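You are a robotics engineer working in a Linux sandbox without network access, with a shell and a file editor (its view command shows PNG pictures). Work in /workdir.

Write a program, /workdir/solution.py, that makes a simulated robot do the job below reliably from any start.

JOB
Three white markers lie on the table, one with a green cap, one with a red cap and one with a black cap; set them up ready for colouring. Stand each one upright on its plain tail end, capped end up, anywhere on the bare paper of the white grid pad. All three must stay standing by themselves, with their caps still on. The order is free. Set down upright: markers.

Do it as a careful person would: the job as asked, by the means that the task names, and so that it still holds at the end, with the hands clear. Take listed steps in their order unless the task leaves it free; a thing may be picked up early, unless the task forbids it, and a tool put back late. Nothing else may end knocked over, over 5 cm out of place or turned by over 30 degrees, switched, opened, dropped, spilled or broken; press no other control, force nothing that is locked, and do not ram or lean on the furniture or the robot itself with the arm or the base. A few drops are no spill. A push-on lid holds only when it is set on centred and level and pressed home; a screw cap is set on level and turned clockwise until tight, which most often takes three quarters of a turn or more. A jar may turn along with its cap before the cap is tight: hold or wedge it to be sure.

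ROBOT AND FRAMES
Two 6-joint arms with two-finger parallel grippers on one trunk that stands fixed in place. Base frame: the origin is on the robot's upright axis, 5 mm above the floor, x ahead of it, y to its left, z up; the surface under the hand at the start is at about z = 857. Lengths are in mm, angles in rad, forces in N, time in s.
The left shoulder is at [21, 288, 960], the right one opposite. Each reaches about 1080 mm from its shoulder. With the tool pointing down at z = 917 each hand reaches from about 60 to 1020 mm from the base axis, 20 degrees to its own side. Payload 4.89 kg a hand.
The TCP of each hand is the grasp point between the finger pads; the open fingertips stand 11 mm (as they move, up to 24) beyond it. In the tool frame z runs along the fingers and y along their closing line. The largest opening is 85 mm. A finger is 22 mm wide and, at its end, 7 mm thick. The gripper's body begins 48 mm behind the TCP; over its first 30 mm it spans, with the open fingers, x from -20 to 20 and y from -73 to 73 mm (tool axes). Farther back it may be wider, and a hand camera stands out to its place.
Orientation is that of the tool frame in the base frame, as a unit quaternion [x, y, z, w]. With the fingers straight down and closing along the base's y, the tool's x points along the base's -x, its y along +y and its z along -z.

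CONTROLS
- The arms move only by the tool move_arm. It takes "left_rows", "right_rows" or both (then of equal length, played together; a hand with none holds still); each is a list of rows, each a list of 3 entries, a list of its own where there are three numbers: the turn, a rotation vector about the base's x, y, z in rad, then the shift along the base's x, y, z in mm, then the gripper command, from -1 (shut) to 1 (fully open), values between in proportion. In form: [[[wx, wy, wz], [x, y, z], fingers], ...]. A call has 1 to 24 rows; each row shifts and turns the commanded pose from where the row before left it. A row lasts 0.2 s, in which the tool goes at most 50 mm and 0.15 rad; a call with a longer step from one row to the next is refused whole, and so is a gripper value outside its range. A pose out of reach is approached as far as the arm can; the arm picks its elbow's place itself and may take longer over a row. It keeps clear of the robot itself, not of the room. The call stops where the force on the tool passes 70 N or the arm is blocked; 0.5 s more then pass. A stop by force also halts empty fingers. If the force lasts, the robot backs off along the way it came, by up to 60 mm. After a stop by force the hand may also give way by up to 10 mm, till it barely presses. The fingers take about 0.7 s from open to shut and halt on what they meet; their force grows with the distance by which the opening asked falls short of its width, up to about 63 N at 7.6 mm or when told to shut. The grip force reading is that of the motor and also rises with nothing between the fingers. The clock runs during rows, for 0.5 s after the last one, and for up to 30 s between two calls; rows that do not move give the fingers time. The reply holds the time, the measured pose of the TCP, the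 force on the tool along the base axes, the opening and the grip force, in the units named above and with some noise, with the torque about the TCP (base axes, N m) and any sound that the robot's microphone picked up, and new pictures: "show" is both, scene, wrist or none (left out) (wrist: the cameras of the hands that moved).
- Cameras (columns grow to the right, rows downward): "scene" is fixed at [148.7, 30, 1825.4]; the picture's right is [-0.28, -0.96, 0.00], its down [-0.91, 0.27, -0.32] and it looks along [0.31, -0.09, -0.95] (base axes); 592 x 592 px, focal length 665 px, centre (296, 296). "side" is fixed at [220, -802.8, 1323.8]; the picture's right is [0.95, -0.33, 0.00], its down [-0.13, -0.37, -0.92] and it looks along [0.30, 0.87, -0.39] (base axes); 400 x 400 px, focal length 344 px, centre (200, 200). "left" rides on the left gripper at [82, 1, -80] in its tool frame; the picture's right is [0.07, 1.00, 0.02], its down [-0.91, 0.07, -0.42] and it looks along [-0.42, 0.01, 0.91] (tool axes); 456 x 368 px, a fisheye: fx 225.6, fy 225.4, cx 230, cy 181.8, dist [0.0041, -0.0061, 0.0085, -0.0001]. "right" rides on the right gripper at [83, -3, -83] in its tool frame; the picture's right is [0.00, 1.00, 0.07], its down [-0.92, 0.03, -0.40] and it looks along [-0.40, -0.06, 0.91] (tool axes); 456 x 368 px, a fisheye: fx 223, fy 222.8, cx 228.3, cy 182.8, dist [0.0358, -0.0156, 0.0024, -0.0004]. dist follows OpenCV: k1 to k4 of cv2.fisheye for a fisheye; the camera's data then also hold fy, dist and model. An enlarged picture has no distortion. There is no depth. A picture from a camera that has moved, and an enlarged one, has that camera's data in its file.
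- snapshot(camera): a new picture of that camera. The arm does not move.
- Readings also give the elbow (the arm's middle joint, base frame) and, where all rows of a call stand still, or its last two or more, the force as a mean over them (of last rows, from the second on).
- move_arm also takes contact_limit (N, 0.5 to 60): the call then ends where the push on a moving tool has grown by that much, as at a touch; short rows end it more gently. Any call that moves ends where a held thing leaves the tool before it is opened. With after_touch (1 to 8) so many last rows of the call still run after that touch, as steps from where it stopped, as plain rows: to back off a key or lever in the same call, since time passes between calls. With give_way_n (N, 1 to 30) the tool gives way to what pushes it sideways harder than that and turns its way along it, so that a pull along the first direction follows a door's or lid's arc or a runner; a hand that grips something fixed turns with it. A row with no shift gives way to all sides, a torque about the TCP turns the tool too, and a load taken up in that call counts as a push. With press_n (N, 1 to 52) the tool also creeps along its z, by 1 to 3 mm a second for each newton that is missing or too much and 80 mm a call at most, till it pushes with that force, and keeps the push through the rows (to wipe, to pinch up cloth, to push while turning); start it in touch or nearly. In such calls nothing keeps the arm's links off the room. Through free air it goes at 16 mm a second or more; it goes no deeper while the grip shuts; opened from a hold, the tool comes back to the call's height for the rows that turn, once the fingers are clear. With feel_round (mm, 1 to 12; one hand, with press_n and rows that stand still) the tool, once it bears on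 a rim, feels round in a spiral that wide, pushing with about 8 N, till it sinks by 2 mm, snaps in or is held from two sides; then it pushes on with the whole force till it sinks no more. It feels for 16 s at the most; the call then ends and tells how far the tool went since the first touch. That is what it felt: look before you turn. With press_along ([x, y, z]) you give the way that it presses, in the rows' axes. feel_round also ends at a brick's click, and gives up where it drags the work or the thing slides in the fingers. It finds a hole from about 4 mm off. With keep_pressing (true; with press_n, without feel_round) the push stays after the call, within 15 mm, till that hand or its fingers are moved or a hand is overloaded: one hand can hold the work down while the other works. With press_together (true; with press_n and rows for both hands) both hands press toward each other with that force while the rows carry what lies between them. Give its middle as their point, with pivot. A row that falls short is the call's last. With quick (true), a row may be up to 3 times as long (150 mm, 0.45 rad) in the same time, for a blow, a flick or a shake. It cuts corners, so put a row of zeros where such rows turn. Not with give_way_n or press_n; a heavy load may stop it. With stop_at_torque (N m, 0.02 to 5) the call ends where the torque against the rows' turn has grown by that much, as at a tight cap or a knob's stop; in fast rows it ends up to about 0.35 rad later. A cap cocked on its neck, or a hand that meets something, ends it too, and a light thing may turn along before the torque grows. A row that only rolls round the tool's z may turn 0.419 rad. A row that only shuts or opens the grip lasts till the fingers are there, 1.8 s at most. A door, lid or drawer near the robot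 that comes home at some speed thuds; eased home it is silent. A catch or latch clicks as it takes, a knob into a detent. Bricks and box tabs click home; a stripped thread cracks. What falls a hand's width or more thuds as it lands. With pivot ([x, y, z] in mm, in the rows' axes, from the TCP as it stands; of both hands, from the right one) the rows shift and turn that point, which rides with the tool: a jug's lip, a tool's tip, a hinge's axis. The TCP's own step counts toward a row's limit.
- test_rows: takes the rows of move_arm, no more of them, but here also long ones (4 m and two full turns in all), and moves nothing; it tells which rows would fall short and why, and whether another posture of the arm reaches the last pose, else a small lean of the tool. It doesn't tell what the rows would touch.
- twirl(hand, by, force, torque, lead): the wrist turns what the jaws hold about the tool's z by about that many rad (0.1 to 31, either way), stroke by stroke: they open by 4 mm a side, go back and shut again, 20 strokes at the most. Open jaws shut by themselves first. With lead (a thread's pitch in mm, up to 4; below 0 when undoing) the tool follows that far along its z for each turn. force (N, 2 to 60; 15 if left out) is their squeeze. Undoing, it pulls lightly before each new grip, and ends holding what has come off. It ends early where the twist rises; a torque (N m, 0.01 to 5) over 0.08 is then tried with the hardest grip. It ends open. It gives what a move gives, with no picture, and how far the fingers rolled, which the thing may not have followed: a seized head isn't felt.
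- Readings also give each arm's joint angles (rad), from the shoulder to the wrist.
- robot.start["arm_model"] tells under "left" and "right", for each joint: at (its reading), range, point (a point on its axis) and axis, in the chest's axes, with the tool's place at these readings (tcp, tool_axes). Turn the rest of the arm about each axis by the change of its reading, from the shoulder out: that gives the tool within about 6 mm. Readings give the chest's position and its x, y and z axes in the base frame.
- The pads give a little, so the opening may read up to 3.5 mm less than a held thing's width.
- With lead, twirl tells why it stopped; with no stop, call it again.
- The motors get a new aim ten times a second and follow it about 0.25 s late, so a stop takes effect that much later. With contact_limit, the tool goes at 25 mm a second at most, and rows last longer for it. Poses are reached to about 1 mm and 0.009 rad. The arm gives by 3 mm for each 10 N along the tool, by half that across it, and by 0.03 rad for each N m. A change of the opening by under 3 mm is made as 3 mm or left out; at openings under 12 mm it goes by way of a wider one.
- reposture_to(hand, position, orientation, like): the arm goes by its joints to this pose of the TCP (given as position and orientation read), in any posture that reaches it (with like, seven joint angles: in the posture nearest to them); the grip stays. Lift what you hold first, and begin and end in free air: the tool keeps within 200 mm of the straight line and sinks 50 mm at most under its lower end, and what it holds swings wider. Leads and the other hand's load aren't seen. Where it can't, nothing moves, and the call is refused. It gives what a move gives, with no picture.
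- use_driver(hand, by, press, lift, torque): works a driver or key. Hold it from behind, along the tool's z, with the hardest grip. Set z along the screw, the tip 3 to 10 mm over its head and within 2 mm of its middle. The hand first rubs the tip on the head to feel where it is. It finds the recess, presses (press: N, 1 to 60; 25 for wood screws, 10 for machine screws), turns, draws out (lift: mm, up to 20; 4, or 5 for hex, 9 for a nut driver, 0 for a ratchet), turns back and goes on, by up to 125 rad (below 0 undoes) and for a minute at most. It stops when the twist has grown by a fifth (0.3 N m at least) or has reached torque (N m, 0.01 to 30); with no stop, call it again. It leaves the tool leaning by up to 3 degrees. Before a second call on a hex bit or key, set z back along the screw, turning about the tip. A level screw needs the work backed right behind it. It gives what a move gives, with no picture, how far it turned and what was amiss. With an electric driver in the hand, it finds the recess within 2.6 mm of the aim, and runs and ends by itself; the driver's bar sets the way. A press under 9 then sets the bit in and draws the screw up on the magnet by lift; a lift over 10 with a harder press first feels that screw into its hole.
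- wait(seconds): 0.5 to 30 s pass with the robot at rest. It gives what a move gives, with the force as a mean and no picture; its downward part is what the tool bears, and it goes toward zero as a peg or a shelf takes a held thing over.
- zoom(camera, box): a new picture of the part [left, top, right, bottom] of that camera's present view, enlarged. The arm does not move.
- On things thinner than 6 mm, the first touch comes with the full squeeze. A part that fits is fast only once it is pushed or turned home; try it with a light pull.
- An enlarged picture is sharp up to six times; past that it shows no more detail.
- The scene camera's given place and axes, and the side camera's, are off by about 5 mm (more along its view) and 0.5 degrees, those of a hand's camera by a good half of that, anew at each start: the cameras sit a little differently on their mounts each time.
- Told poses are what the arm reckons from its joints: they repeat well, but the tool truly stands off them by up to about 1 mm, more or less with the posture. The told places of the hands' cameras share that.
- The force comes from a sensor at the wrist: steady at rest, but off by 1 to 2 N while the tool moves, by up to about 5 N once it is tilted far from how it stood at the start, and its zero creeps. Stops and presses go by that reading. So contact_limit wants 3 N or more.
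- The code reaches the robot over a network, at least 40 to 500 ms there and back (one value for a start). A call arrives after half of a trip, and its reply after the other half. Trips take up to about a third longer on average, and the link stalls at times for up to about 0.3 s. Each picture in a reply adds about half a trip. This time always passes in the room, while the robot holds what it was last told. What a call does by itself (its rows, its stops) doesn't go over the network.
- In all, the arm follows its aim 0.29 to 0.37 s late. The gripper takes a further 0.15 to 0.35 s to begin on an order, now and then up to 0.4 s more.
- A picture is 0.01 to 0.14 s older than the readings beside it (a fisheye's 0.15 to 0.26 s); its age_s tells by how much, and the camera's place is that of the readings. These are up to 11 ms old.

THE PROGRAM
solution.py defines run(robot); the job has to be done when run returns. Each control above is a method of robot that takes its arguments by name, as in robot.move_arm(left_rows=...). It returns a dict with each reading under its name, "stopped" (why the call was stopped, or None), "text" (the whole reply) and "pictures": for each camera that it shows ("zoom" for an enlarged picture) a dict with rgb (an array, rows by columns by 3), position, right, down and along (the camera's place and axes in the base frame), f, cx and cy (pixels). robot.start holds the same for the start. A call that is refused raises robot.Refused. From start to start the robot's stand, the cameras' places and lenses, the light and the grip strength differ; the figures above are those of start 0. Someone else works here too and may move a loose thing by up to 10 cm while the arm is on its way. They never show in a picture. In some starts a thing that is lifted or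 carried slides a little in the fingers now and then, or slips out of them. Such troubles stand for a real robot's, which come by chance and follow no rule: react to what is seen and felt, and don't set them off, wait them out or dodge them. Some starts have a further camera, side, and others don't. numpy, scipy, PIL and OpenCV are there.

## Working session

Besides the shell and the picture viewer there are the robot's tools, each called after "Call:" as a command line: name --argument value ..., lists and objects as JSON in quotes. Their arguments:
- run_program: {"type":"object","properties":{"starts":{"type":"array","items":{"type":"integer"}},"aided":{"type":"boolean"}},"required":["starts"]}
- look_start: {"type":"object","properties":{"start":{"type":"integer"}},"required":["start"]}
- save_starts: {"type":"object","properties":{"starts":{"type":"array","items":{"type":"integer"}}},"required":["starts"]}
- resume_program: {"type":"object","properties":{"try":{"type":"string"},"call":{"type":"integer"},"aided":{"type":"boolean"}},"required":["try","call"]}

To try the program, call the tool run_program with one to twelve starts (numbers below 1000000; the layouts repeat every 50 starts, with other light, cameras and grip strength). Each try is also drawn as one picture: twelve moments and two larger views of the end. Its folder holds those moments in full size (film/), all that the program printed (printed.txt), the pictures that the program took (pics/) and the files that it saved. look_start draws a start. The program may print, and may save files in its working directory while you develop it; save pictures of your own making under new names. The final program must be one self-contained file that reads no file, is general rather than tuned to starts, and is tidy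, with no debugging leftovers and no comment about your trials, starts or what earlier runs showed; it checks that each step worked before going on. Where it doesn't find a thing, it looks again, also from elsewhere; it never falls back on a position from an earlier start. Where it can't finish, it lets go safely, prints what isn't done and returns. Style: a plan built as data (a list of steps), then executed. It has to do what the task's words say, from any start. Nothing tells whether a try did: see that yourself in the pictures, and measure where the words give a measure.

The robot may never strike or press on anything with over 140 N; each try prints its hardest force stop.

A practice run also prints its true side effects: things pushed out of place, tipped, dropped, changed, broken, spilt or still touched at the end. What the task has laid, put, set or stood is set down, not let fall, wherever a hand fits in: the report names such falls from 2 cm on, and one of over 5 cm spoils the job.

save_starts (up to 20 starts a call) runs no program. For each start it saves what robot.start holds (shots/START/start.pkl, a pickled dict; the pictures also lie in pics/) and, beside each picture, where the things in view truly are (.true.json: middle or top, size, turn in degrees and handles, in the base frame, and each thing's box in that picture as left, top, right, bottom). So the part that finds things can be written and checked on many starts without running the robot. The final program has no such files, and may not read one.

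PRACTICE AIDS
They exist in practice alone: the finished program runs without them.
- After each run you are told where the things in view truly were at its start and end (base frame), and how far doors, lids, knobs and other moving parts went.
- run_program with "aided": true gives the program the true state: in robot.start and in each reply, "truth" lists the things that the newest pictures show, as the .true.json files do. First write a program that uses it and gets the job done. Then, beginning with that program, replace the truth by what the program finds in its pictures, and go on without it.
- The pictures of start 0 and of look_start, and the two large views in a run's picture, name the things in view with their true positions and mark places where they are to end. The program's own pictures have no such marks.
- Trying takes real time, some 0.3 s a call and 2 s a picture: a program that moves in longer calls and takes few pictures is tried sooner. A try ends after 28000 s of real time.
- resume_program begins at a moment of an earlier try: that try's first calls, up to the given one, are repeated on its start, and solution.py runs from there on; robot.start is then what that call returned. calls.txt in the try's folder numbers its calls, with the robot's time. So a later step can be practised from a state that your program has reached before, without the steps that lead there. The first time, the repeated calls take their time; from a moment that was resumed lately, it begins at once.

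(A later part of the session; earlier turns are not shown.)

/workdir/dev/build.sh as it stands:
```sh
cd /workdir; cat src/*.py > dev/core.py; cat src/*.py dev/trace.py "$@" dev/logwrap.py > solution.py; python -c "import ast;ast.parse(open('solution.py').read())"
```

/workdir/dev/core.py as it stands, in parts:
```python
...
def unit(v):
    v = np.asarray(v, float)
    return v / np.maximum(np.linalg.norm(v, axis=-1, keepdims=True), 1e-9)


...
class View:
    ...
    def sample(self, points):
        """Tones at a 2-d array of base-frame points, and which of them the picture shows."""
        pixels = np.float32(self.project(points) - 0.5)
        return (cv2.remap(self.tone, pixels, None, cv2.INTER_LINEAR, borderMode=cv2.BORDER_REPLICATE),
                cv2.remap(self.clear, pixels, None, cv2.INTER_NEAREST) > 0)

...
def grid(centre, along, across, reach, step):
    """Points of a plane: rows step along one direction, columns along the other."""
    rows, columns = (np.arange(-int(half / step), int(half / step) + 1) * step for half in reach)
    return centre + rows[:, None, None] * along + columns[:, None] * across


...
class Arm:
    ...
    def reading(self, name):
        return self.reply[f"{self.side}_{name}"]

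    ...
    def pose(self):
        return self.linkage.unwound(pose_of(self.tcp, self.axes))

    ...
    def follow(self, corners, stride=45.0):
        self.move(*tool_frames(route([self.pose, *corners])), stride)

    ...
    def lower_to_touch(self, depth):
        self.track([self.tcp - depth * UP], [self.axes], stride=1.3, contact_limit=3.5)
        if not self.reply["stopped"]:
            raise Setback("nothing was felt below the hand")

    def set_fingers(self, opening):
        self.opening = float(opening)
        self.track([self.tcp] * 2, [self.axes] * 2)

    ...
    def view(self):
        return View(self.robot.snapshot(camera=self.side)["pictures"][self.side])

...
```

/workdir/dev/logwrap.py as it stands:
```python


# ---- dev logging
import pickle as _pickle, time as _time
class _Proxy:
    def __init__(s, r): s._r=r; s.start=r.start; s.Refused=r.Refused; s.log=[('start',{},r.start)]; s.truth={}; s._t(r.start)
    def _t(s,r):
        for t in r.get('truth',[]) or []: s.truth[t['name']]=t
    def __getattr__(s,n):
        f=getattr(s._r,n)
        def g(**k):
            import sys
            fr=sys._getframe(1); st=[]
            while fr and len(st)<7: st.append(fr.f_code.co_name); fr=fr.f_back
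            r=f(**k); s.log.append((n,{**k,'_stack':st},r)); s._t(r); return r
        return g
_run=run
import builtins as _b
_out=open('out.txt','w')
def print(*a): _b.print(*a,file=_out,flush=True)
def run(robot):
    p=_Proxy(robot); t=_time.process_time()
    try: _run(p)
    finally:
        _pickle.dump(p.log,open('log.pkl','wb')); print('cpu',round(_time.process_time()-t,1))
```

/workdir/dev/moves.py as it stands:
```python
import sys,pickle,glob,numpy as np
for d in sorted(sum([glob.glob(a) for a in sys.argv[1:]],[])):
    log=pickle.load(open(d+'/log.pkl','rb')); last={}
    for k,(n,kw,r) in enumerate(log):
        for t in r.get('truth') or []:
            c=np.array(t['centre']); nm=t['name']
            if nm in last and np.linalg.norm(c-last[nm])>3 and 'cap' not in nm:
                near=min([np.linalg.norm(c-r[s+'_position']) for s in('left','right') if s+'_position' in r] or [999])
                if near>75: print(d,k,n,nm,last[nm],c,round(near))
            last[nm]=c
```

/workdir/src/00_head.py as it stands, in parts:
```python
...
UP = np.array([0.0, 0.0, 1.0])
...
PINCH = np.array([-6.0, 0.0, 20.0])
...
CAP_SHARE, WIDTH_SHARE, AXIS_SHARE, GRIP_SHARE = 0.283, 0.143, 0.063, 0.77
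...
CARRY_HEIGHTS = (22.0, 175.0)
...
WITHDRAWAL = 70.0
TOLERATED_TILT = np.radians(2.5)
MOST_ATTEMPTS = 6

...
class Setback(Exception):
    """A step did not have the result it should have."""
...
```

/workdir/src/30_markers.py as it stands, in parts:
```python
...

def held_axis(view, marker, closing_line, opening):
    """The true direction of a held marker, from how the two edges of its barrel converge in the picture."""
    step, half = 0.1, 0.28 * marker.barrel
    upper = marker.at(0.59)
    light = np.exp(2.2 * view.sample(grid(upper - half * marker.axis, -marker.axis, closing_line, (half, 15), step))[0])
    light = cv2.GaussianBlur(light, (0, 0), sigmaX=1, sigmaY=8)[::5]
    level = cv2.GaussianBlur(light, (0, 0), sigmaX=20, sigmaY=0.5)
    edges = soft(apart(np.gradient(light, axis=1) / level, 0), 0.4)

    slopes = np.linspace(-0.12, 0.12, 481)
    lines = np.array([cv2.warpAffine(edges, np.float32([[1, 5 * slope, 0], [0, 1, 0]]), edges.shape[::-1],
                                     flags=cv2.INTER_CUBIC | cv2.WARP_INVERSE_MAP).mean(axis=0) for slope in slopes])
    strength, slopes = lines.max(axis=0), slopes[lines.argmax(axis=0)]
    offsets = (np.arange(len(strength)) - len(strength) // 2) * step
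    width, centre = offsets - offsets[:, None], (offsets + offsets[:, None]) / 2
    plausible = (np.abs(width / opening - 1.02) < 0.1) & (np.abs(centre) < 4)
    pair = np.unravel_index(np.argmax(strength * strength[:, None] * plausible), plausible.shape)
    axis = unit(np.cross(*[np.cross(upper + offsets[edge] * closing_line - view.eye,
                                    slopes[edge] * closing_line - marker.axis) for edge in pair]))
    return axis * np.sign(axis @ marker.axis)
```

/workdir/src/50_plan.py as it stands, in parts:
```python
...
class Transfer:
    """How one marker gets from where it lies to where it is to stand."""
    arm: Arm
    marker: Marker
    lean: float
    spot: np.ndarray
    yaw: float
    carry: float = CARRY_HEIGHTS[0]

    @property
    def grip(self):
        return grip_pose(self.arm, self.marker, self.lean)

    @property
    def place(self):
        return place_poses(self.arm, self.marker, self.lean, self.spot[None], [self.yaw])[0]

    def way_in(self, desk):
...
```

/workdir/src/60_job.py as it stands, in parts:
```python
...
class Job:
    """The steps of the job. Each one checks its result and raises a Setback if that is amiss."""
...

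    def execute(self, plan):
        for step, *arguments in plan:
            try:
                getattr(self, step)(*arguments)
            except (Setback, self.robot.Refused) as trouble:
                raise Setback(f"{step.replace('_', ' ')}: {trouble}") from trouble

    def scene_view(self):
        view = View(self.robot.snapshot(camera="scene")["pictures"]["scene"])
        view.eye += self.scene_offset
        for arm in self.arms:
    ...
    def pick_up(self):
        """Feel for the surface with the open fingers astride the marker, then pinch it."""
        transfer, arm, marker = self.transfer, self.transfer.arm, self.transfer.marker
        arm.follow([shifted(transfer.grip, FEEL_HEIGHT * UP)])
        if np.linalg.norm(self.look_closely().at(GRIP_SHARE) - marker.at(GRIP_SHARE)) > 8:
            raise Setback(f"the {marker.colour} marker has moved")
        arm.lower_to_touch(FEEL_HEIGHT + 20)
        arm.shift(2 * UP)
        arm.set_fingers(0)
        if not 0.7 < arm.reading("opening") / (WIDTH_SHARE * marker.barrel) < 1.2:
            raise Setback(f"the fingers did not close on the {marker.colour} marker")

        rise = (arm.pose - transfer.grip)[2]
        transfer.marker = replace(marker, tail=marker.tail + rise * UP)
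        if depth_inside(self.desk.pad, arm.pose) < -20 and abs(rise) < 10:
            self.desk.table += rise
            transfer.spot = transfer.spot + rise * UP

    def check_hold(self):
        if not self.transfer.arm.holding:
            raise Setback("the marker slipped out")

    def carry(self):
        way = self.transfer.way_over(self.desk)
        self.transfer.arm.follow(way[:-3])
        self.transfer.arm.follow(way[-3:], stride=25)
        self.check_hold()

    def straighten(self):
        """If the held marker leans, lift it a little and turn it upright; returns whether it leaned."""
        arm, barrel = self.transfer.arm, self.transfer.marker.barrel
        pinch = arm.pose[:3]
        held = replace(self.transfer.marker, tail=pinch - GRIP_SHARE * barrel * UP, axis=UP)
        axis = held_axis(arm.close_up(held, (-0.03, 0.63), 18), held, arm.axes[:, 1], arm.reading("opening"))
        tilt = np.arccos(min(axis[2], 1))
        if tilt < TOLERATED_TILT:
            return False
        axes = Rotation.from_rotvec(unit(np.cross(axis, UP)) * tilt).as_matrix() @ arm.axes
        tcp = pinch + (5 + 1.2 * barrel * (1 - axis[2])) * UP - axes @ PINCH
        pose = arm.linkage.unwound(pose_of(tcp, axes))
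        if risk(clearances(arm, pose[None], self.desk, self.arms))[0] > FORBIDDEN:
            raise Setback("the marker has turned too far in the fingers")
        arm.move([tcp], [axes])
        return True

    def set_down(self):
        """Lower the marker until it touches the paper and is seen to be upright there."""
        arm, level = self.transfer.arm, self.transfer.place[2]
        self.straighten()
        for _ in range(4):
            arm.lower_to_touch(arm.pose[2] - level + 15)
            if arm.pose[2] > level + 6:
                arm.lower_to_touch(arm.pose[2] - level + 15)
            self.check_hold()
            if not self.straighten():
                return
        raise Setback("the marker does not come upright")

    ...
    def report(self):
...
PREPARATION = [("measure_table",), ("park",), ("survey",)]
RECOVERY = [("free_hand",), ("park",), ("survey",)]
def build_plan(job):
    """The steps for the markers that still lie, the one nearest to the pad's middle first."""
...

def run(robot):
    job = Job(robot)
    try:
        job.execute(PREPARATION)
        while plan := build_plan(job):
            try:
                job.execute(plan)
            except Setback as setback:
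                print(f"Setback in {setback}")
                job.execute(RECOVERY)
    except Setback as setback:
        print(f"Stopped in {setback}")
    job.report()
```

```bash
cd /workdir/dev && cat > slips.py <<'E'
import sys,pickle,glob,numpy as np
for d in sorted(glob.glob('/workdir/'+sys.argv[1])):
    log=pickle.load(open(d+'/log.pkl','rb')); last=log[0][2]; out=[]
    for k,(n,kw,r) in enumerate(log):
        if 'left_position' in r:
            for s in ('left','right'):
                if last[s+'_opening']>20 and r[s+'_opening']<20: out.append(f"{s[0]}{r[s+'_gripper_force']:.0f}"); t0=r['time']
            if 'left the tool' in (r.get('stopped') or ''): out[-1]+=f"X({r['time']-t0:.1f})"
            last=r
    print(d[14:],*out)
E
python slips.py 'runs/00[4578]*'
```

```text
004_start1 l80 r81 r81
004_start2 r39 r39 l39
004_start25 l89 l89 l89
004_start31 l95 l95
004_start5 r76 r76 l76
004_start6 l43X(4.1) l43 l42 l43
005_start10 l37 r37 l37
005_start13 l70X(2.4) l71 r71 l71
005_start14 r55X(1.9) l55 r54 l55
005_start15 r37 l38 r38
005_start16 l44 l44 r44
005_start17 l28 l28 r28
005_start23 l59 l59 r58
005_start3 l66 l67 r67
005_start4 r79 l79 r78
005_start7 l53 r53 l52
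005_start8 r52 r52 l52X(2.3) l52
005_start9 r57 r57 l57
007_start26 r80 l82 r81
007_start27 l34X(2.4) l34 r34 l34X(2.0) l33
008_start28 l39 l39 r38 r39X(35.2) r39X(2.0) r39 r39X(2.2) r39
008_start29 r58 r59 l59X(2.1) l59X(1.9) l59X(3.7) l59
008_start30 r40 l40 l40
008_start32 l90X(2.8) l90 r90X(5.9) r90 l90
008_start33 l46 r46 l46X(2.5) r46
008_start34 l64 r64 r64
008_start35 r97 r97 l97
008_start36 l40 r40 l40
008_start37 l22 r22 r22
008_start38 l59X(1.4) l59X(1.5) l58X(2.0) l59 r58 l59 r58
008_start39 l59 r58 l59
```

```bash
cd /workdir && python dev/moves.py 'runs/00[78]*' | head -30; python - <<'E'
import pickle,numpy as np
log=pickle.load(open('/workdir/runs/008_start28/log.pkl','rb'))
for k in range(98,118):
    n,kw,r=log[k]
    print(k,n,kw['_stack'][:4],round(r.get('time',0),1),r.get('right_position'),r.get('right_opening'),r.get('right_ft_force'),r.get('stopped'))
E
```

```text
runs/007_start27 20 move_arm green marker [574.  17. 853.] [612.  38. 853.] 99
runs/008_start28 125 move_arm black marker [381. 152. 789.] [403. 112. 789.] 97
runs/008_start28 162 move_arm black marker [405. 104. 789.] [437. 111. 789.] 92
runs/008_start29 102 move_arm black marker [ 489. -129.  831.] [ 525. -133.  831.] 100
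runs/008_start32 20 move_arm green marker [315. -53. 716.] [377. -31. 717.] 99
runs/008_start32 57 move_arm red marker [412. 131. 793.] [519. 152. 730.] 127
runs/008_start33 67 move_arm red marker [ 469. -131.  853.] [ 526. -189.  857.] 109
runs/008_start38 35 move_arm black marker [379.  -6. 754.] [388.  -6. 754.] 77
runs/008_start38 49 move_arm black marker [388.  -9. 754.] [412. -18. 754.] 88
98 move_arm ['track', 'move', 'follow', 'carry'] 210.5 [483.2, 156.9, 897.6] 16.3 [1.1, -0.3, -1.9] None
99 move_arm ['track', 'move', 'follow', 'carry'] 212.8 [559.0, 162.0, 913.3] 16.3 [1.3, -0.4, -1.8] None
100 zoom ['close_up', 'straighten', 'set_down', 'execute'] 0 None None None None
101 move_arm ['track', 'move', 'straighten', 'set_down'] 214.7 [564.3, 163.0, 947.0] 16.3 [1.3, 0.4, -1.9] None
102 move_arm ['track', 'lower_to_touch', 'set_down', 'execute'] 220.2 [564.1, 163.5, 915.8] 16.3 [1.4, 0.6, -0.3] None
103 move_arm ['track', 'lower_to_touch', 'set_down', 'execute'] 225.8 [563.9, 163.3, 884.3] 16.3 [0.7, 0.1, -0.3] None
104 move_arm ['track', 'lower_to_touch', 'set_down', 'execute'] 227.3 [564.0, 163.6, 882.7] 16.3 [1.0, 0.5, 0.1] stopped in row 5 (right hand): the force on the tool changed by as much as was asked; the commanded pose now lies on the row's line, as far along as the tool got
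105 zoom ['close_up', 'straighten', 'set_down', 'execute'] 0 None None None None
106 move_arm ['track', 'move', 'straighten', 'set_down'] 229.0 [569.7, 165.7, 901.9] 16.3 [0.8, -0.3, -0.7] None
107 move_arm ['track', 'lower_to_touch', 'set_down', 'execute'] 233.1 [569.8, 165.4, 881.0] 16.3 [0.7, 0.0, -0.3] None
108 move_arm ['track', 'move', 'follow', 'free_hand'] 238.8 [415.4, 156.0, 866.2] 16.3 [-0.1, 0.2, 0.4] None
109 move_arm ['track', 'move', 'follow', 'free_hand'] 239.9 [405.5, 154.3, 849.6] 16.3 [-0.6, -0.1, 0.0] None
110 move_arm ['track', 'free_hand', 'execute', 'run'] 241.8 [405.4, 153.9, 835.5] 0.0 [0.0, 0.2, 0.5] stopped in row 8 (right hand): the held thing left the tool; the commanded pose is now the measured one
111 move_arm ['track', 'set_fingers', 'free_hand', 'execute'] 243.8 [405.4, 153.9, 835.4] 36.1 [0.1, 0.0, 0.6] None
112 move_arm ['track', 'set_fingers', 'free_hand', 'execute'] 244.9 [405.4, 153.9, 835.4] 36.1 [0.0, 0.3, 0.7] None
113 move_arm ['track', 'move', 'follow', 'free_hand'] 246.8 [434.0, 149.7, 899.8] 36.1 [-0.3, 0.5, -0.1] None
114 move_arm ['track', 'move', 'follow', 'park'] 252.0 [454.2, -420.1, 1081.4] 36.1 [-0.3, 0.4, -0.3] None
115 snapshot ['scene_view', 'views', 'survey', 'execute'] 0 None None None None
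116 test_rows ['can_follow', 'choose_transfer', 'g', 'reach_for'] 0 None None None None
117 move_arm ['track', 'move', 'follow', 'reach_for'] 263.6 [406.3, 151.9, 907.7] 36.1 [-0.7, -0.2, 0.0] None
```

```bash
cd /workdir && python - <<'E'
def sub(p,*pairs):
    s=open(p).read()
    for a,b in pairs:
        assert s.count(a)==1,(p,a,s.count(a))
        s=s.replace(a,b)
    open(p,'w').write(s)
sub('src/30_markers.py',
 ("def held_axis(view, marker, closing_line, opening):","def held_axis(view, marker, closing_line, width):"),
 ("""    light = np.exp(2.2 * view.sample(grid(upper - half * marker.axis, -marker.axis, closing_line, (half, 15), step))[0])
    light = cv2.GaussianBlur(light, (0, 0), sigmaX=1, sigmaY=8)[::5]
""","""    tone, _ = view.sample(grid(upper - half * marker.axis, -marker.axis, closing_line, (half, 22), step))
    light = cv2.GaussianBlur(np.exp(2.2 * tone), (0, 0), sigmaX=1, sigmaY=8)[::5]
"""),
 ("""    width, centre = offsets - offsets[:, None], (offsets + offsets[:, None]) / 2
    plausible = (np.abs(width / opening - 1.02) < 0.1) & (np.abs(centre) < 4)
""","""    span, centre = offsets - offsets[:, None], (offsets + offsets[:, None]) / 2
    plausible = (np.abs(span / width - 1.02) < 0.1) & (np.abs(centre) < 9)
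"""))
sub('src/50_plan.py',("""    carry: float = CARRY_HEIGHTS[0]
""","""    carry: float = CARRY_HEIGHTS[0]
    width: float = None
"""))
sub('src/00_head.py',("MOST_ATTEMPTS = 6","MOST_ATTEMPTS, MOST_RECOVERIES = 10, 3"))
sub('src/60_job.py',
("""        arm.set_fingers(0)
        if not 0.7 < arm.reading("opening") / (WIDTH_SHARE * marker.barrel) < 1.2:
""","""        arm.set_fingers(0)
        transfer.width = arm.reading("opening")
        if not 0.7 < transfer.width / (WIDTH_SHARE * marker.barrel) < 1.2:
"""),
("""held, arm.axes[:, 1], arm.reading("opening"))""","""held, arm.axes[:, 1], self.transfer.width)"""),
("""        axes = Rotation.from_rotvec(unit(np.cross(axis, UP)) * tilt).as_matrix() @ arm.axes
        tcp = pinch + (5 + 1.2 * barrel * (1 - axis[2])) * UP - axes @ PINCH
""","""        turn = min(tilt - TOLERATED_TILT / 3, LARGEST_CORRECTION)
        axes = Rotation.from_rotvec(unit(np.cross(axis, UP)) * turn).as_matrix() @ arm.axes
        tcp = pinch + (5 + 1.2 * barrel * (np.cos(tilt - turn) - np.cos(tilt))) * UP - axes @ PINCH
"""),
("""        self.straighten()
        for _ in range(4):
            arm.lower_to_touch(arm.pose[2] - level + 15)
            if arm.pose[2] > level + 6:
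                arm.lower_to_touch(arm.pose[2] - level + 15)
            self.check_hold()
            if not self.straighten():
                return
""","""        touching = False
        for _ in range(9):
            self.check_hold()
            if self.straighten():
                touching = False
            elif touching:
                return
            else:
                arm.lower_to_touch(arm.pose[2] - level + 15)
                if arm.pose[2] > level + 6:
                    arm.lower_to_touch(arm.pose[2] - level + 15)
                touching = True
"""),
("""        self.transfer.arm.follow(way[-3:], stride=25)
        self.check_hold()
""","""        self.transfer.arm.follow(way[-3:], stride=25)
        self.check_hold()
"""),
("""def run(robot):
    job = Job(robot)
    try:
        job.execute(PREPARATION)
        while plan := build_plan(job):
            try:
                job.execute(plan)
            except Setback as setback:
                print(f"Setback in {setback}")
                job.execute(RECOVERY)
    except Setback as setback:
        print(f"Stopped in {setback}")
    job.report()
""","""def run(robot):
    job = Job(robot)
    ready = any(job.execute(PREPARATION) for _ in range(MOST_RECOVERIES))
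    while ready and (plan := build_plan(job)):
        ready = job.execute(plan) or any(job.execute(RECOVERY) for _ in range(MOST_RECOVERIES))
    job.report()
"""),
("""    def execute(self, plan):
        for step, *arguments in plan:
            try:
                getattr(self, step)(*arguments)
            except (Setback, self.robot.Refused) as trouble:
                raise Setback(f"{step.replace('_', ' ')}: {trouble}") from trouble
""","""    def execute(self, plan):
        \"\"\"Take the steps in turn, up to the first setback; returns whether all of them worked.\"\"\"
        for step, *arguments in plan:
            try:
                getattr(self, step)(*arguments)
            except (Setback, self.robot.Refused) as trouble:
                print(f"Setback in step {step}: {trouble}")
                return False
        return True
"""))
sub('src/00_head.py',("TOLERATED_TILT = np.radians(2.5)","TOLERATED_TILT, LARGEST_CORRECTION = np.radians([2.5, 15])"))
E
cat > dev/sub.py <<'E'
def sub(p,*pairs):
    p='/workdir/src/'+p
    s=open(p).read()
    for a,b in pairs:
        assert s.count(a)==1,(p,a,s.count(a))
        s=s.replace(a,b)
    open(p,'w').write(s)
E
cat > dev/res.py <<'E'
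"""summary of runs: program's own messages, and the last truth of the markers (aided runs)"""
import sys,pickle,glob,re,numpy as np
for d in sorted(glob.glob('/workdir/'+sys.argv[1]),key=lambda d:(d.split('_start')[0],int(d.split('_start')[1]))):
    out=open(d+'/out.txt').read().splitlines()
    msgs=[re.sub(r'Setback in step carry: stopped in row (\d+).*left the tool.*',r'slip\1',l)[:90] for l in out if not l.startswith('   ') and not l.startswith('cpu')]
    tilts=[l.split()[2] for l in out if 'held_axis' in l]
    print(d[14:],'|',' ; '.join(msgs).replace('All three markers stand on the pad.','OK'),'| tilts',*tilts)
E
sh dev/build.sh
```

```text
(no output)
```

Call:
run_program --starts '[28,38,1050,2151,3202,4353,5404,6555]' --aided true

```text
start 28: the program ran to its end; ended at 214 s after 101 calls; force stops 0; side effects: none; picture: runs/009_start28/film.png
truly, at the start (base frame, mm): green marker middle [375.0, -4.0, 789.0], turned 87.0 degrees; grid paper pad middle [686.0, 25.0, 785.0], turned -89.0 degrees; red marker middle [410.0, -163.0, 789.0], turned 108.0 degrees; black marker middle [371.0, 168.0, 789.0], turned 84.0 degrees; red marker cap middle [468.0, -147.0, 789.0], turned 111.0 degrees; round greeting stamp middle [626.0, -432.0, 789.0], turned 91.0 degrees; garden stamp case middle [633.0, 443.0, 787.0], turned -88.0 degrees; stamp positioner lid middle [622.0, -448.0, 793.0], turned to -0.0 degrees (shut 0.0, open 174.0); stamp positioner middle [631.0, -448.0, 787.0], turned -89.0 degrees; tea stamp case spine middle [766.0, 250.0, 795.0], turned to -0.0 degrees (shut 0.0, open 90.0); tea stamp case sleeve middle [767.0, 179.0, 803.0], turned to -0.0 degrees (shut 0.0, open 5.0); tea stamp case lid middle [767.0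, 174.0, 800.0], turned to -0.0 degrees (shut 0.0, open 90.0); black marker cap middle [432.0, 158.0, 789.0], turned 87.0 degrees; tea stamp case middle [767.0, 178.0, 791.0], turned -89.0 degrees; garden stamp case spine middle [630.0, 524.0, 784.0], turned to 90.0 degrees (shut 0.0, open 90.0); green marker cap middle [435.0, -11.0, 789.0], turned 90.0 degrees
truly, at the end (base frame, mm): green marker middle [593.0, 73.0, 857.0], turned 60.0 degrees; grid paper pad middle [686.0, 25.0, 785.0], turned -89.0 degrees; red marker middle [595.0, -121.0, 857.0], turned 0.0 degrees; black marker middle [578.0, 201.0, 857.0], turned 31.0 degrees; black marker cap middle [578.0, 201.0, 918.0], turned 31.0 degrees; stamp positioner lid middle [622.0, -448.0, 793.0], turned to -0.0 degrees (shut 0.0, open 174.0); round greeting stamp middle [626.0, -432.0, 789.0], turned 91.0 degrees; stamp positioner middle [631.0, -448.0, 787.0], turned -89.0 degrees; garden stamp case middle [633.0, 443.0, 787.0], turned -88.0 degrees; garden stamp case spine middle [630.0, 524.0, 784.0], turned to 90.0 degrees (shut 0.0, open 90.0); red marker cap middle [595.0, -121.0, 918.0], turned 0.0 degrees; red ink pad lid middle [588.0, -615.0, 797.0], turned to -0.0 degrees (shut 0.0, open 118.0); red ink pad middle [589.0, -615.0, 788.0], turned -80.0 degrees; garden stamp case sleeve middle [627.0, 604.0, 784.0], turned to -0.0 degrees (shut 0.0, open 5.0); garden stamp case lid middle [626.0, 609.0, 786.0], turned to 90.0 degrees (shut 0.0, open 90.0); green marker cap middle [593.0, 73.0, 918.0], turned 60.0 degrees
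truly, parts that move: stamp positioner lid turns from 0 (shut) to 174 (open) degrees: -0 at the start, -0 to -0 on the way, -0 at the end; tea stamp case spine turns from 0 (shut) to 90 (open) degrees: -0 at the start, -0 to -0 on the way, -0 at the end; tea stamp case sleeve turns from 0 (shut) to 5 (open) degrees: -0 at the start, -0 to -0 on the way, -0 at the end; tea stamp case lid turns from 0 (shut) to 90 (open) degrees: -0 at the start, -0 to -0 on the way, -0 at the end; garden stamp case spine turns from 0 (shut) to 90 (open) degrees: 90 at the start, 90 to 90 on the way, 90 at the end; month stamp case spine turns from 0 (shut) to 90 (open) degrees: -0 at the start, -0 to -0 on the way, -0 at the end; garden stamp case sleeve turns from 0 (shut) to 5 (open) degrees: -0 at the start, -0 to -0 on the way, -0 at the end; garden stamp case lid turns from 0 (shut) to 90 (open) degrees: 90 at the start, 90 to 90 on the way, 90 at the end

start 38: the program ran to its end; ended at 146 s after 73 calls; force stops 0; side effects: none; picture: runs/009_start38/film.png
truly, at the start (base frame, mm): green marker middle [365.0, -138.0, 754.0], turned 82.0 degrees; grid paper pad middle [649.0, 36.0, 751.0], turned -89.0 degrees; red marker middle [361.0, 138.0, 754.0], turned 101.0 degrees; black marker middle [373.0, -1.0, 754.0], turned 103.0 degrees; round greeting stamp middle [590.0, -414.0, 755.0], turned 91.0 degrees; stamp positioner lid middle [586.0, -430.0, 759.0], turned to -0.0 degrees (shut 0.0, open 174.0); stamp positioner middle [594.0, -430.0, 753.0], turned -89.0 degrees; tea stamp case spine middle [728.0, 257.0, 761.0], turned to -0.0 degrees (shut 0.0, open 90.0); test print card middle [781.0, -428.0, 747.0], its own corners [[702.0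, -398.0, 747.0], [734.0, -498.0, 747.0], [859.0, -458.0, 747.0], [827.0, -358.0, 747.0]], 100% lying open; tea stamp case sleeve middle [729.0, 187.0, 768.0], turned to -0.0 degrees (shut 0.0, open 5.0); tea stamp case lid middle [729.0, 182.0, 766.0], turned to -0.0 degrees (shut 0.0, open 90.0); tea stamp case middle [729.0, 186.0, 757.0], turned -89.0 degrees; black ink cube lid middle [740.0, -543.0, 765.0], turned -130.0 degrees; garden stamp case middle [597.0, 448.0, 753.0], turned -88.0 degrees; black ink cube middle [740.0, -543.0, 756.0], turned -130.0 degrees; moth stamp middle [776.0, 464.0, 751.0], turned -91.0 degrees
truly, at the end (base frame, mm): green marker middle [552.0, -144.0, 822.0], turned -30.0 degrees; grid paper pad middle [649.0, 36.0, 751.0], turned -89.0 degrees; red marker middle [550.0, 158.0, 822.0], turned 16.0 degrees; black marker middle [559.0, -8.0, 822.0], turned 1.0 degrees; stamp positioner lid middle [586.0, -430.0, 759.0], turned to -0.0 degrees (shut 0.0, open 174.0); red marker cap middle [550.0, 158.0, 882.0], turned 16.0 degrees; round greeting stamp middle [590.0, -414.0, 755.0], turned 91.0 degrees; stamp positioner middle [594.0, -430.0, 753.0], turned -89.0 degrees; garden stamp case middle [597.0, 448.0, 753.0], turned -88.0 degrees; green marker cap middle [552.0, -144.0, 882.0], turned -30.0 degrees; garden stamp case spine middle [594.0, 528.0, 750.0], turned to 90.0 degrees (shut 0.0, open 90.0); red ink pad lid middle [552.0, -595.0, 763.0], turned to -0.0 degrees (shut 0.0, open 118.0); red ink pad middle [553.0, -595.0, 754.0], turned -80.0 degrees; garden stamp case sleeve middle [590.0, 607.0, 749.0], turned to -0.0 degrees (shut 0.0, open 5.0); garden stamp case lid middle [590.0, 612.0, 752.0], turned to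 90.0 degrees (shut 0.0, open 90.0); purple ink cube lid middle [674.0, -611.0, 765.0], turned -106.0 degrees
truly, parts that move: stamp positioner lid turns from 0 (shut) to 174 (open) degrees: -0 at the start, -0 to -0 on the way, -0 at the end; tea stamp case spine turns from 0 (shut) to 90 (open) degrees: -0 at the start, -0 to -0 on the way, -0 at the end; tea stamp case sleeve turns from 0 (shut) to 5 (open) degrees: -0 at the start, -0 to -0 on the way, -0 at the end; tea stamp case lid turns from 0 (shut) to 90 (open) degrees: -0 at the start, -0 to -0 on the way, -0 at the end; month stamp case spine turns from 0 (shut) to 90 (open) degrees: -0 at the start, -0 to -0 on the way, -0 at the end; red ink pad lid turns from 0 (shut) to 118 (open) degrees: -0 at the start, -0 to -0 on the way, -0 at the end; garden stamp case spine turns from 0 (shut) to 90 (open) degrees: 90 at the start, 90 to 90 on the way, 90 at the end; garden stamp case sleeve turns from 0 (shut) to 5 (open) degrees: -0 at the start, -0 to -0 on the way, -0 at the end

start 1050: the program ran to its end; ended at 201 s after 95 calls; force stops 0; side effects: none; picture: runs/009_start1050/film.png
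truly, at the start (base frame, mm): green marker middle [396.0, -25.0, 864.0], turned -94.0 degrees; grid paper pad middle [674.0, -42.0, 862.0], turned -96.0 degrees; red marker middle [376.0, -178.0, 864.0], turned -87.0 degrees; black marker middle [420.0, 104.0, 864.0], turned 101.0 degrees; garden stamp case middle [667.0, 374.0, 863.0], turned -94.0 degrees; tea stamp case spine middle [777.0, 170.0, 872.0], turned to -0.0 degrees (shut 0.0, open 90.0); garden stamp case spine middle [673.0, 454.0, 861.0], turned to 90.0 degrees (shut 0.0, open 90.0); black marker cap middle [480.0, 112.0, 864.0], turned 103.0 degrees; tea stamp case sleeve middle [770.0, 100.0, 879.0], turned to -0.0 degrees (shut 0.0, open 5.0); tea stamp case lid middle [769.0, 95.0, 877.0], turned to -0.0 degrees (shut 0.0, open 90.0); red marker cap middle [316.0, -178.0, 864.0], turned -85.0 degrees; tea stamp case middle [770.0, 99.0, 868.0], turned -96.0 degrees; desk mat middle [798.0, 442.0, 858.0], turned -96.0 degrees; moth stamp middle [847.0, 370.0, 861.0], turned -98.0 degrees; month stamp case spine middle [746.0, -146.0, 872.0], turned to -0.0 degrees (shut 0.0, open 90.0); garden stamp case sleeve middle [678.0, 533.0, 860.0], turned to -0.0 degrees (shut 0.0, open 5.0)
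truly, at the end (base frame, mm): green marker middle [581.0, -41.0, 933.0], turned 136.0 degrees; grid paper pad middle [674.0, -42.0, 862.0], turned -96.0 degrees; red marker middle [560.0, -201.0, 933.0], turned -29.0 degrees; black marker middle [595.0, 118.0, 933.0], turned 15.0 degrees; red marker cap middle [560.0, -201.0, 993.0], turned -29.0 degrees; stamp positioner lid middle [560.0, -500.0, 869.0], turned to -0.0 degrees (shut 0.0, open 174.0); round greeting stamp middle [565.0, -485.0, 865.0], turned 84.0 degrees; stamp positioner middle [568.0, -501.0, 863.0], turned -96.0 degrees; garden stamp case middle [667.0, 374.0, 863.0], turned -94.0 degrees; garden stamp case spine middle [673.0, 454.0, 861.0], turned to 90.0 degrees (shut 0.0, open 90.0); black marker cap middle [595.0, 118.0, 993.0], turned 15.0 degrees; red ink pad lid middle [506.0, -656.0, 873.0], turned to -0.0 degrees (shut 0.0, open 118.0); red ink pad middle [507.0, -656.0, 864.0], turned -95.0 degrees; garden stamp case sleeve middle [678.0, 533.0, 860.0], turned to -0.0 degrees (shut 0.0, open 5.0); garden stamp case lid middle [679.0, 538.0, 862.0], turned to 90.0 degrees (shut 0.0, open 90.0); black ink cube lid middle [631.0, -642.0, 876.0], turned -40.0 degrees
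truly, parts that move: tea stamp case spine turns from 0 (shut) to 90 (open) degrees: -0 at the start, -0 to -0 on the way, -0 at the end; garden stamp case spine turns from 0 (shut) to 90 (open) degrees: 90 at the start, 90 to 90 on the way, 90 at the end; tea stamp case sleeve turns from 0 (shut) to 5 (open) degrees: -0 at the start, -0 to -0 on the way, -0 at the end; tea stamp case lid turns from 0 (shut) to 90 (open) degrees: -0 at the start, -0 to -0 on the way, -0 at the end; month stamp case spine turns from 0 (shut) to 90 (open) degrees: -0 at the start, -0 to -0 on the way, -0 at the end; garden stamp case sleeve turns from 0 (shut) to 5 (open) degrees: -0 at the start, -0 to -0 on the way, -0 at the end; stamp positioner lid turns from 0 (shut) to 174 (open) degrees: -0 at the start, -0 to -0 on the way, -0 at the end; garden stamp case lid turns from 0 (shut) to 90 (open) degrees: 90 at the start, 90 to 90 on the way, 90 at the end

start 2151: the program ran to its end; ended at 150 s after 74 calls; force stops 0; side effects: none; picture: runs/009_start2151/film.png
truly, at the start (base frame, mm): green marker middle [442.0, -44.0, 763.0], turned 106.0 degrees; grid paper pad middle [739.0, -4.0, 760.0], turned -84.0 degrees; red marker middle [485.0, -207.0, 763.0], turned 84.0 degrees; black marker middle [427.0, 90.0, 763.0], turned 115.0 degrees; tea stamp case spine middle [798.0, 226.0, 770.0], turned to -0.0 degrees (shut 0.0, open 90.0); tea stamp case sleeve middle [806.0, 156.0, 777.0], turned to -0.0 degrees (shut 0.0, open 5.0); tea stamp case lid middle [806.0, 150.0, 775.0], turned to -0.0 degrees (shut 0.0, open 90.0); tea stamp case middle [806.0, 154.0, 766.0], turned -84.0 degrees; garden stamp case middle [649.0, 405.0, 762.0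], turned -82.0 degrees; moth stamp middle [827.0, 438.0, 759.0], turned -86.0 degrees; garden stamp case spine middle [638.0, 486.0, 759.0], turned to 90.0 degrees (shut 0.0, open 90.0); round greeting stamp middle [722.0, -463.0, 763.0], turned 96.0 degrees; best-wishes stamp middle [877.0, 442.0, 759.0], turned -86.0 degrees; stamp positioner lid middle [719.0, -479.0, 768.0], turned to -0.0 degrees (shut 0.0, open 174.0); daisy stamp sheet middle [879.0, 442.0, 758.0], turned -86.0 degrees; desk mat middle [764.0, 499.0, 757.0], turned -84.0 degrees
truly, at the end (base frame, mm): green marker middle [637.0, 13.0, 831.0], turned 0.0 degrees; grid paper pad middle [739.0, -4.0, 760.0], turned -84.0 degrees; red marker middle [652.0, -164.0, 831.0], turned -30.0 degrees; black marker middle [622.0, 157.0, 831.0], turned 16.0 degrees; tumbler middle [534.0, -535.0, 801.0], turned -115.0 degrees; black marker cap middle [622.0, 157.0, 892.0], turned 16.0 degrees; garden stamp case middle [649.0, 405.0, 762.0], turned -82.0 degrees; garden stamp case spine middle [638.0, 486.0, 759.0], turned to 90.0 degrees (shut 0.0, open 90.0); red marker cap middle [652.0, -164.0, 892.0], turned -30.0 degrees; garden stamp case lid middle [627.0, 570.0, 760.0], turned to 90.0 degrees (shut 0.0, open 90.0); garden stamp case sleeve middle [628.0, 565.0, 758.0], turned to -0.0 degrees (shut 0.0, open 5.0); stamp positioner lid middle [719.0, -479.0, 768.0], turned to -0.0 degrees (shut 0.0, open 174.0); round greeting stamp middle [722.0, -463.0, 763.0], turned 96.0 degrees; stamp positioner middle [728.0, -478.0, 762.0], turned -84.0 degrees; red ink pad lid middle [696.0, -648.0, 772.0], turned to -0.0 degrees (shut 0.0, open 118.0); desk mat middle [764.0, 499.0, 757.0], turned -84.0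 degrees
truly, parts that move: tea stamp case spine turns from 0 (shut) to 90 (open) degrees: -0 at the start, -0 to -0 on the way, -0 at the end; tea stamp case sleeve turns from 0 (shut) to 5 (open) degrees: -0 at the start, -0 to -0 on the way, -0 at the end; tea stamp case lid turns from 0 (shut) to 90 (open) degrees: -0 at the start, -0 to -0 on the way, -0 at the end; garden stamp case spine turns from 0 (shut) to 90 (open) degrees: 90 at the start, 90 to 90 on the way, 90 at the end; stamp positioner lid turns from 0 (shut) to 174 (open) degrees: -0 at the start, -0 to -0 on the way, -0 at the end; garden stamp case lid turns from 0 (shut) to 90 (open) degrees: 90 at the start, 90 to 90 on the way, 90 at the end; garden stamp case sleeve turns from 0 (shut) to 5 (open) degrees: -0 at the start, -0 to -0 on the way, -0 at the end; month stamp case spine turns from 0 (shut) to 90 (open) degrees: -0 at the start, -0 to -0 on the way, -0 at the end

start 3202: the program ran to its end; ended at 171 s after 76 calls; force stops 0; side effects: none; picture: runs/009_start3202/film.png
truly, at the start (base frame, mm): green marker middle [480.0, -1.0, 786.0], turned -85.0 degrees; grid paper pad middle [756.0, 3.0, 783.0], turned -95.0 degrees; red marker middle [488.0, 148.0, 786.0], turned -102.0 degrees; black marker middle [461.0, -143.0, 786.0], turned 85.0 degrees; month stamp case spine middle [829.0, -102.0, 793.0], turned to -0.0 degrees (shut 0.0, open 90.0); black marker cap middle [521.0, -152.0, 786.0], turned 88.0 degrees; tumbler middle [555.0, 388.0, 826.0], turned -79.0 degrees; garden stamp case middle [747.0, 422.0, 785.0], turned -94.0 degrees; apple stamp middle [866.0, -73.0, 796.0], turned 44.0 degrees; sailboat stamp middle [826.0, -30.0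, 796.0], turned 44.0 degrees; tea stamp case spine middle [859.0, 216.0, 793.0], turned to -0.0 degrees (shut 0.0, open 90.0); round greeting stamp middle [648.0, -444.0, 787.0], turned 85.0 degrees; season stamp sheet middle [880.0, -53.0, 797.0], turned 44.0 degrees; month stamp case middle [881.0, -52.0, 797.0], turned 44.0 degrees; month stamp sheet middle [879.0, -54.0, 788.0], turned -136.0 degrees; tea stamp case sleeve middle [852.0, 146.0, 800.0], turned to -0.0 degrees (shut 0.0, open 5.0)
truly, at the end (base frame, mm): green marker middle [661.0, 7.0, 855.0], turned -120.0 degrees; grid paper pad middle [756.0, 3.0, 783.0], turned -95.0 degrees; red marker middle [671.0, 165.0, 855.0], turned 30.0 degrees; black marker middle [641.0, -170.0, 855.0], turned -29.0 degrees; tumbler middle [555.0, 388.0, 826.0], turned -79.0 degrees; stamp positioner lid middle [643.0, -459.0, 791.0], turned to -0.0 degrees (shut 0.0, open 174.0); round greeting stamp middle [648.0, -444.0, 787.0], turned 85.0 degrees; black marker cap middle [641.0, -170.0, 915.0], turned -29.0 degrees; stamp positioner middle [651.0, -460.0, 785.0], turned -95.0 degrees; red marker cap middle [671.0, 165.0, 915.0], turned 30.0 degrees; red ink pad lid middle [593.0, -621.0, 795.0], turned to -0.0 degrees (shut 0.0, open 118.0); red ink pad middle [594.0, -621.0, 786.0], turned -90.0 degrees; garden stamp case middle [747.0, 422.0, 785.0], turned -94.0 degrees; black ink cube lid middle [701.0, -621.0, 798.0], turned -57.0 degrees; garden stamp case spine middle [753.0, 503.0, 782.0], turned to 90.0 degrees (shut 0.0, open 90.0); black ink cube middle [701.0, -621.0, 788.0], turned -57.0 degrees
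truly, parts that move: month stamp case spine turns from 0 (shut) to 90 (open) degrees: -0 at the start, -0 to -0 on the way, -0 at the end; tea stamp case spine turns from 0 (shut) to 90 (open) degrees: -0 at the start, -0 to -0 on the way, -0 at the end; tea stamp case sleeve turns from 0 (shut) to 5 (open) degrees: -0 at the start, -0 to -0 on the way, -0 at the end; month stamp case sleeve turns from 0 (shut) to 5 (open) degrees: 0 at the start, 0 to 0 on the way, 0 at the end; stamp positioner lid turns from 0 (shut) to 174 (open) degrees: -0 at the start, -0 to -0 on the way, -0 at the end; red ink pad lid turns from 0 (shut) to 118 (open) degrees: -0 at the start, -0 to -0 on the way, -0 at the end; garden stamp case spine turns from 0 (shut) to 90 (open) degrees: 90 at the start, 90 to 90 on the way, 90 at the end; tea stamp case lid turns from 0 (shut) to 90 (open) degrees: -0 at the start, -0 to -0 on the way, -0 at the end

start 4353: the program ran to its end; ended at 159 s after 73 calls; force stops 0; side effects: none; picture: runs/009_start4353/film.png
truly, at the start (base frame, mm): green marker middle [367.0, -24.0, 789.0], turned 100.0 degrees; grid paper pad middle [668.0, 3.0, 786.0], turned -89.0 degrees; red marker middle [368.0, 157.0, 789.0], turned 87.0 degrees; black marker middle [395.0, -166.0, 789.0], turned 79.0 degrees; tea stamp case sleeve middle [747.0, 155.0, 803.0], turned to -0.0 degrees (shut 0.0, open 5.0); tea stamp case spine middle [745.0, 225.0, 796.0], turned to -0.0 degrees (shut 0.0, open 90.0); tea stamp case lid middle [747.0, 150.0, 801.0], turned to -0.0 degrees (shut 0.0, open 90.0); tea stamp case middle [747.0, 154.0, 792.0], turned -89.0 degrees; month stamp case spine middle [753.0, -92.0, 796.0], turned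 to -0.0 degrees (shut 0.0, open 90.0); black marker cap middle [453.0, -181.0, 789.0], turned 82.0 degrees; round greeting stamp middle [615.0, -449.0, 790.0], turned 91.0 degrees; apple stamp middle [786.0, -59.0, 799.0], turned 50.0 degrees; red marker cap middle [428.0, 150.0, 789.0], turned 90.0 degrees; garden stamp case middle [611.0, 415.0, 788.0], turned -87.0 degrees; stamp positioner lid middle [611.0, -465.0, 794.0], turned to -0.0 degrees (shut 0.0, open 174.0); stamp positioner middle [620.0, -465.0, 788.0], turned -89.0 degrees
truly, at the end (base frame, mm): green marker middle [582.0, -26.0, 857.0], turned 0.0 degrees; grid paper pad middle [668.0, 3.0, 786.0], turned -89.0 degrees; red marker middle [564.0, 129.0, 857.0], turned -1.0 degrees; black marker middle [580.0, -172.0, 857.0], turned -32.0 degrees; black marker cap middle [580.0, -172.0, 917.0], turned -32.0 degrees; stamp positioner lid middle [611.0, -465.0, 794.0], turned to -0.0 degrees (shut 0.0, open 174.0); garden stamp case middle [611.0, 415.0, 788.0], turned -87.0 degrees; round greeting stamp middle [615.0, -449.0, 790.0], turned 91.0 degrees; stamp positioner middle [620.0, -465.0, 788.0], turned -89.0 degrees; garden stamp case spine middle [607.0, 495.0, 785.0], turned to 90.0 degrees (shut 0.0, open 90.0); red marker cap middle [564.0, 129.0, 917.0], turned -1.0 degrees; garden stamp case sleeve middle [603.0, 574.0, 784.0], turned to -0.0 degrees (shut 0.0, open 5.0); garden stamp case lid middle [602.0, 579.0, 787.0], turned to 90.0 degrees (shut 0.0, open 90.0); red ink pad lid middle [582.0, -629.0, 798.0], turned to -0.0 degrees (shut 0.0, open 118.0); red ink pad middle [583.0, -629.0, 789.0], turned -85.0 degrees; desk mat middle [733.0, 498.0, 783.0], turned -89.0 degrees
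truly, parts that move: tea stamp case sleeve turns from 0 (shut) to 5 (open) degrees: -0 at the start, -0 to -0 on the way, -0 at the end; tea stamp case spine turns from 0 (shut) to 90 (open) degrees: -0 at the start, -0 to -0 on the way, -0 at the end; tea stamp case lid turns from 0 (shut) to 90 (open) degrees: -0 at the start, -0 to -0 on the way, -0 at the end; month stamp case spine turns from 0 (shut) to 90 (open) degrees: -0 at the start, -0 to -0 on the way, -0 at the end; stamp positioner lid turns from 0 (shut) to 174 (open) degrees: -0 at the start, -0 to -0 on the way, -0 at the end; garden stamp case spine turns from 0 (shut) to 90 (open) degrees: 90 at the start, 90 to 90 on the way, 90 at the end; garden stamp case sleeve turns from 0 (shut) to 5 (open) degrees: -0 at the start, -0 to -0 on the way, -0 at the end; garden stamp case lid turns from 0 (shut) to 90 (open) degrees: 90 at the start, 90 to 90 on the way, 90 at the end

start 5404: the program ran to its end; ended at 217 s after 91 calls; force stops 0; side effects: none; picture: runs/009_start5404/film.png
truly, at the start (base frame, mm): green marker middle [357.0, 124.0, 780.0], turned -98.0 degrees; grid paper pad middle [608.0, -14.0, 778.0], turned -90.0 degrees; red marker middle [363.0, -170.0, 780.0], turned -97.0 degrees; black marker middle [357.0, -41.0, 780.0], turned 87.0 degrees; tea stamp case sleeve middle [683.0, 125.0, 794.0], turned to -0.0 degrees (shut 0.0, open 5.0); tea stamp case lid middle [683.0, 120.0, 792.0], turned to -0.0 degrees (shut 0.0, open 90.0); round greeting stamp middle [551.0, -430.0, 781.0], turned 90.0 degrees; stamp positioner lid middle [547.0, -444.0, 785.0], turned to -0.0 degrees (shut 0.0, open 174.0); tea stamp case spine middle [683.0,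 189.0, 787.0], turned to -0.0 degrees (shut 0.0, open 90.0); tea stamp case middle [683.0, 124.0, 783.0], turned -90.0 degrees; stamp positioner middle [555.0, -444.0, 779.0], turned -90.0 degrees; gift tag stamp middle [704.0, -9.0, 784.0], turned -131.0 degrees; garden stamp case middle [563.0, 366.0, 779.0], turned -88.0 degrees; black marker cap middle [412.0, -47.0, 780.0], turned 92.0 degrees; tumbler middle [737.0, -455.0, 821.0], turned -56.0 degrees; craft mat middle [695.0, -34.0, 775.0], turned -90.0 degrees
truly, at the end (base frame, mm): green marker middle [516.0, 149.0, 843.0], turned -30.0 degrees; grid paper pad middle [608.0, -14.0, 778.0], turned -90.0 degrees; red marker middle [531.0, -171.0, 843.0], turned -136.0 degrees; black marker middle [514.0, 17.0, 843.0], turned 0.0 degrees; stamp positioner lid middle [547.0, -444.0, 785.0], turned to -0.0 degrees (shut 0.0, open 174.0); round greeting stamp middle [551.0, -430.0, 781.0], turned 90.0 degrees; stamp positioner middle [555.0, -444.0, 779.0], turned -90.0 degrees; red marker cap middle [531.0, -171.0, 899.0], turned -136.0 degrees; garden stamp case spine middle [560.0, 440.0, 777.0], turned to 90.0 degrees (shut 0.0, open 90.0); garden stamp case middle [563.0, 366.0, 779.0], turned -88.0 degrees; green marker cap middle [516.0, 149.0, 899.0], turned -30.0 degrees; garden stamp case lid middle [558.0, 517.0, 778.0], turned to 90.0 degrees (shut 0.0, open 90.0); garden stamp case sleeve middle [558.0, 512.0, 776.0], turned to -0.0 degrees (shut 0.0, open 5.0); red ink pad lid middle [520.0, -595.0, 788.0], turned to -0.0 degrees (shut 0.0, open 118.0); red ink pad middle [521.0, -595.0, 780.0], turned -96.0 degrees; black ink cube lid middle [625.0, -566.0, 791.0], turned -82.0 degrees
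truly, parts that move: tea stamp case sleeve turns from 0 (shut) to 5 (open) degrees: -0 at the start, -0 to -0 on the way, -0 at the end; tea stamp case lid turns from 0 (shut) to 90 (open) degrees: -0 at the start, -0 to -0 on the way, -0 at the end; stamp positioner lid turns from 0 (shut) to 174 (open) degrees: -0 at the start, -0 to -0 on the way, -0 at the end; tea stamp case spine turns from 0 (shut) to 90 (open) degrees: -0 at the start, -0 to -0 on the way, -0 at the end; month stamp case spine turns from 0 (shut) to 90 (open) degrees: -0 at the start, -0 to -0 on the way, -0 at the end; garden stamp case spine turns from 0 (shut) to 90 (open) degrees: 90 at the start, 90 to 90 on the way, 90 at the end; garden stamp case lid turns from 0 (shut) to 90 (open) degrees: 90 at the start, 90 to 90 on the way, 90 at the end; garden stamp case sleeve turns from 0 (shut) to 5 (open) degrees: -0 at the start, -0 to -0 on the way, -0 at the end

start 6555: the program ran to its end; ended at 35 s after 42 calls; force stops 0; side effects: none; picture: runs/009_start6555/film.png
truly, at the start (base frame, mm): green marker middle [613.0, -147.0, 763.0], turned 108.0 degrees; grid paper pad middle [838.0, 19.0, 760.0], turned -84.0 degrees; red marker middle [590.0, -45.0, 763.0], turned 81.0 degrees; black marker middle [589.0, 100.0, 763.0], turned 106.0 degrees; tumbler middle [597.0, -278.0, 802.0], turned 139.0 degrees; black marker cap middle [641.0, 112.0, 763.0], turned 109.0 degrees; green marker cap middle [664.0, -134.0, 763.0], turned 111.0 degrees; round greeting stamp middle [820.0, -384.0, 763.0], turned 96.0 degrees; stamp positioner lid middle [818.0, -398.0, 767.0], turned to -0.0 degrees (shut 0.0, open 174.0); stamp positioner middle [825.0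, -397.0, 762.0], turned -84.0 degrees; red marker cap middle [642.0, -56.0, 763.0], turned 85.0 degrees; month stamp case spine middle [919.0, -59.0, 769.0], turned to -0.0 degrees (shut 0.0, open 90.0); red ink pad lid middle [793.0, -548.0, 771.0], turned to -0.0 degrees (shut 0.0, open 118.0); red ink pad middle [794.0, -548.0, 763.0], turned -82.0 degrees; test print card middle [989.0, -381.0, 757.0], its own corners [[918.0, -360.0, 757.0], [954.0, -446.0, 757.0], [1061.0, -402.0, 757.0], [1025.0, -316.0, 757.0]], 100% lying open; black ink cube lid middle [912.0, -505.0, 773.0], turned -65.0 degrees
truly, at the end (base frame, mm): green marker middle [613.0, -147.0, 763.0], turned 108.0 degrees; grid paper pad middle [838.0, 19.0, 760.0], turned -84.0 degrees; red marker middle [590.0, -45.0, 763.0], turned 81.0 degrees; black marker middle [589.0, 100.0, 763.0], turned 106.0 degrees; red marker cap middle [642.0, -56.0, 763.0], turned 85.0 degrees; green marker cap middle [664.0, -134.0, 763.0], turned 111.0 degrees; tumbler middle [597.0, -278.0, 802.0], turned 139.0 degrees; black marker cap middle [641.0, 112.0, 763.0], turned 109.0 degrees
truly, parts that move: stamp positioner lid turns from 0 (shut) to 174 (open) degrees: -0 at the start, -0 to -0 on the way, -0 at the end; month stamp case spine turns from 0 (shut) to 90 (open) degrees: -0 at the start, -0 to -0 on the way, -0 at the end; red ink pad lid turns from 0 (shut) to 118 (open) degrees: -0 at the start, -0 to -0 on the way, -0 at the end; tea stamp case sleeve turns from 0 (shut) to 5 (open) degrees: -0 at the start, -0 to -0 on the way, -0 at the end; tea stamp case lid turns from 0 (shut) to 90 (open) degrees: -0 at the start, -0 to -0 on the way, -0 at the end; garden stamp case spine turns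 from 0 (shut) to 90 (open) degrees: 90 at the start, 90 to 90 on the way, 90 at the end
```

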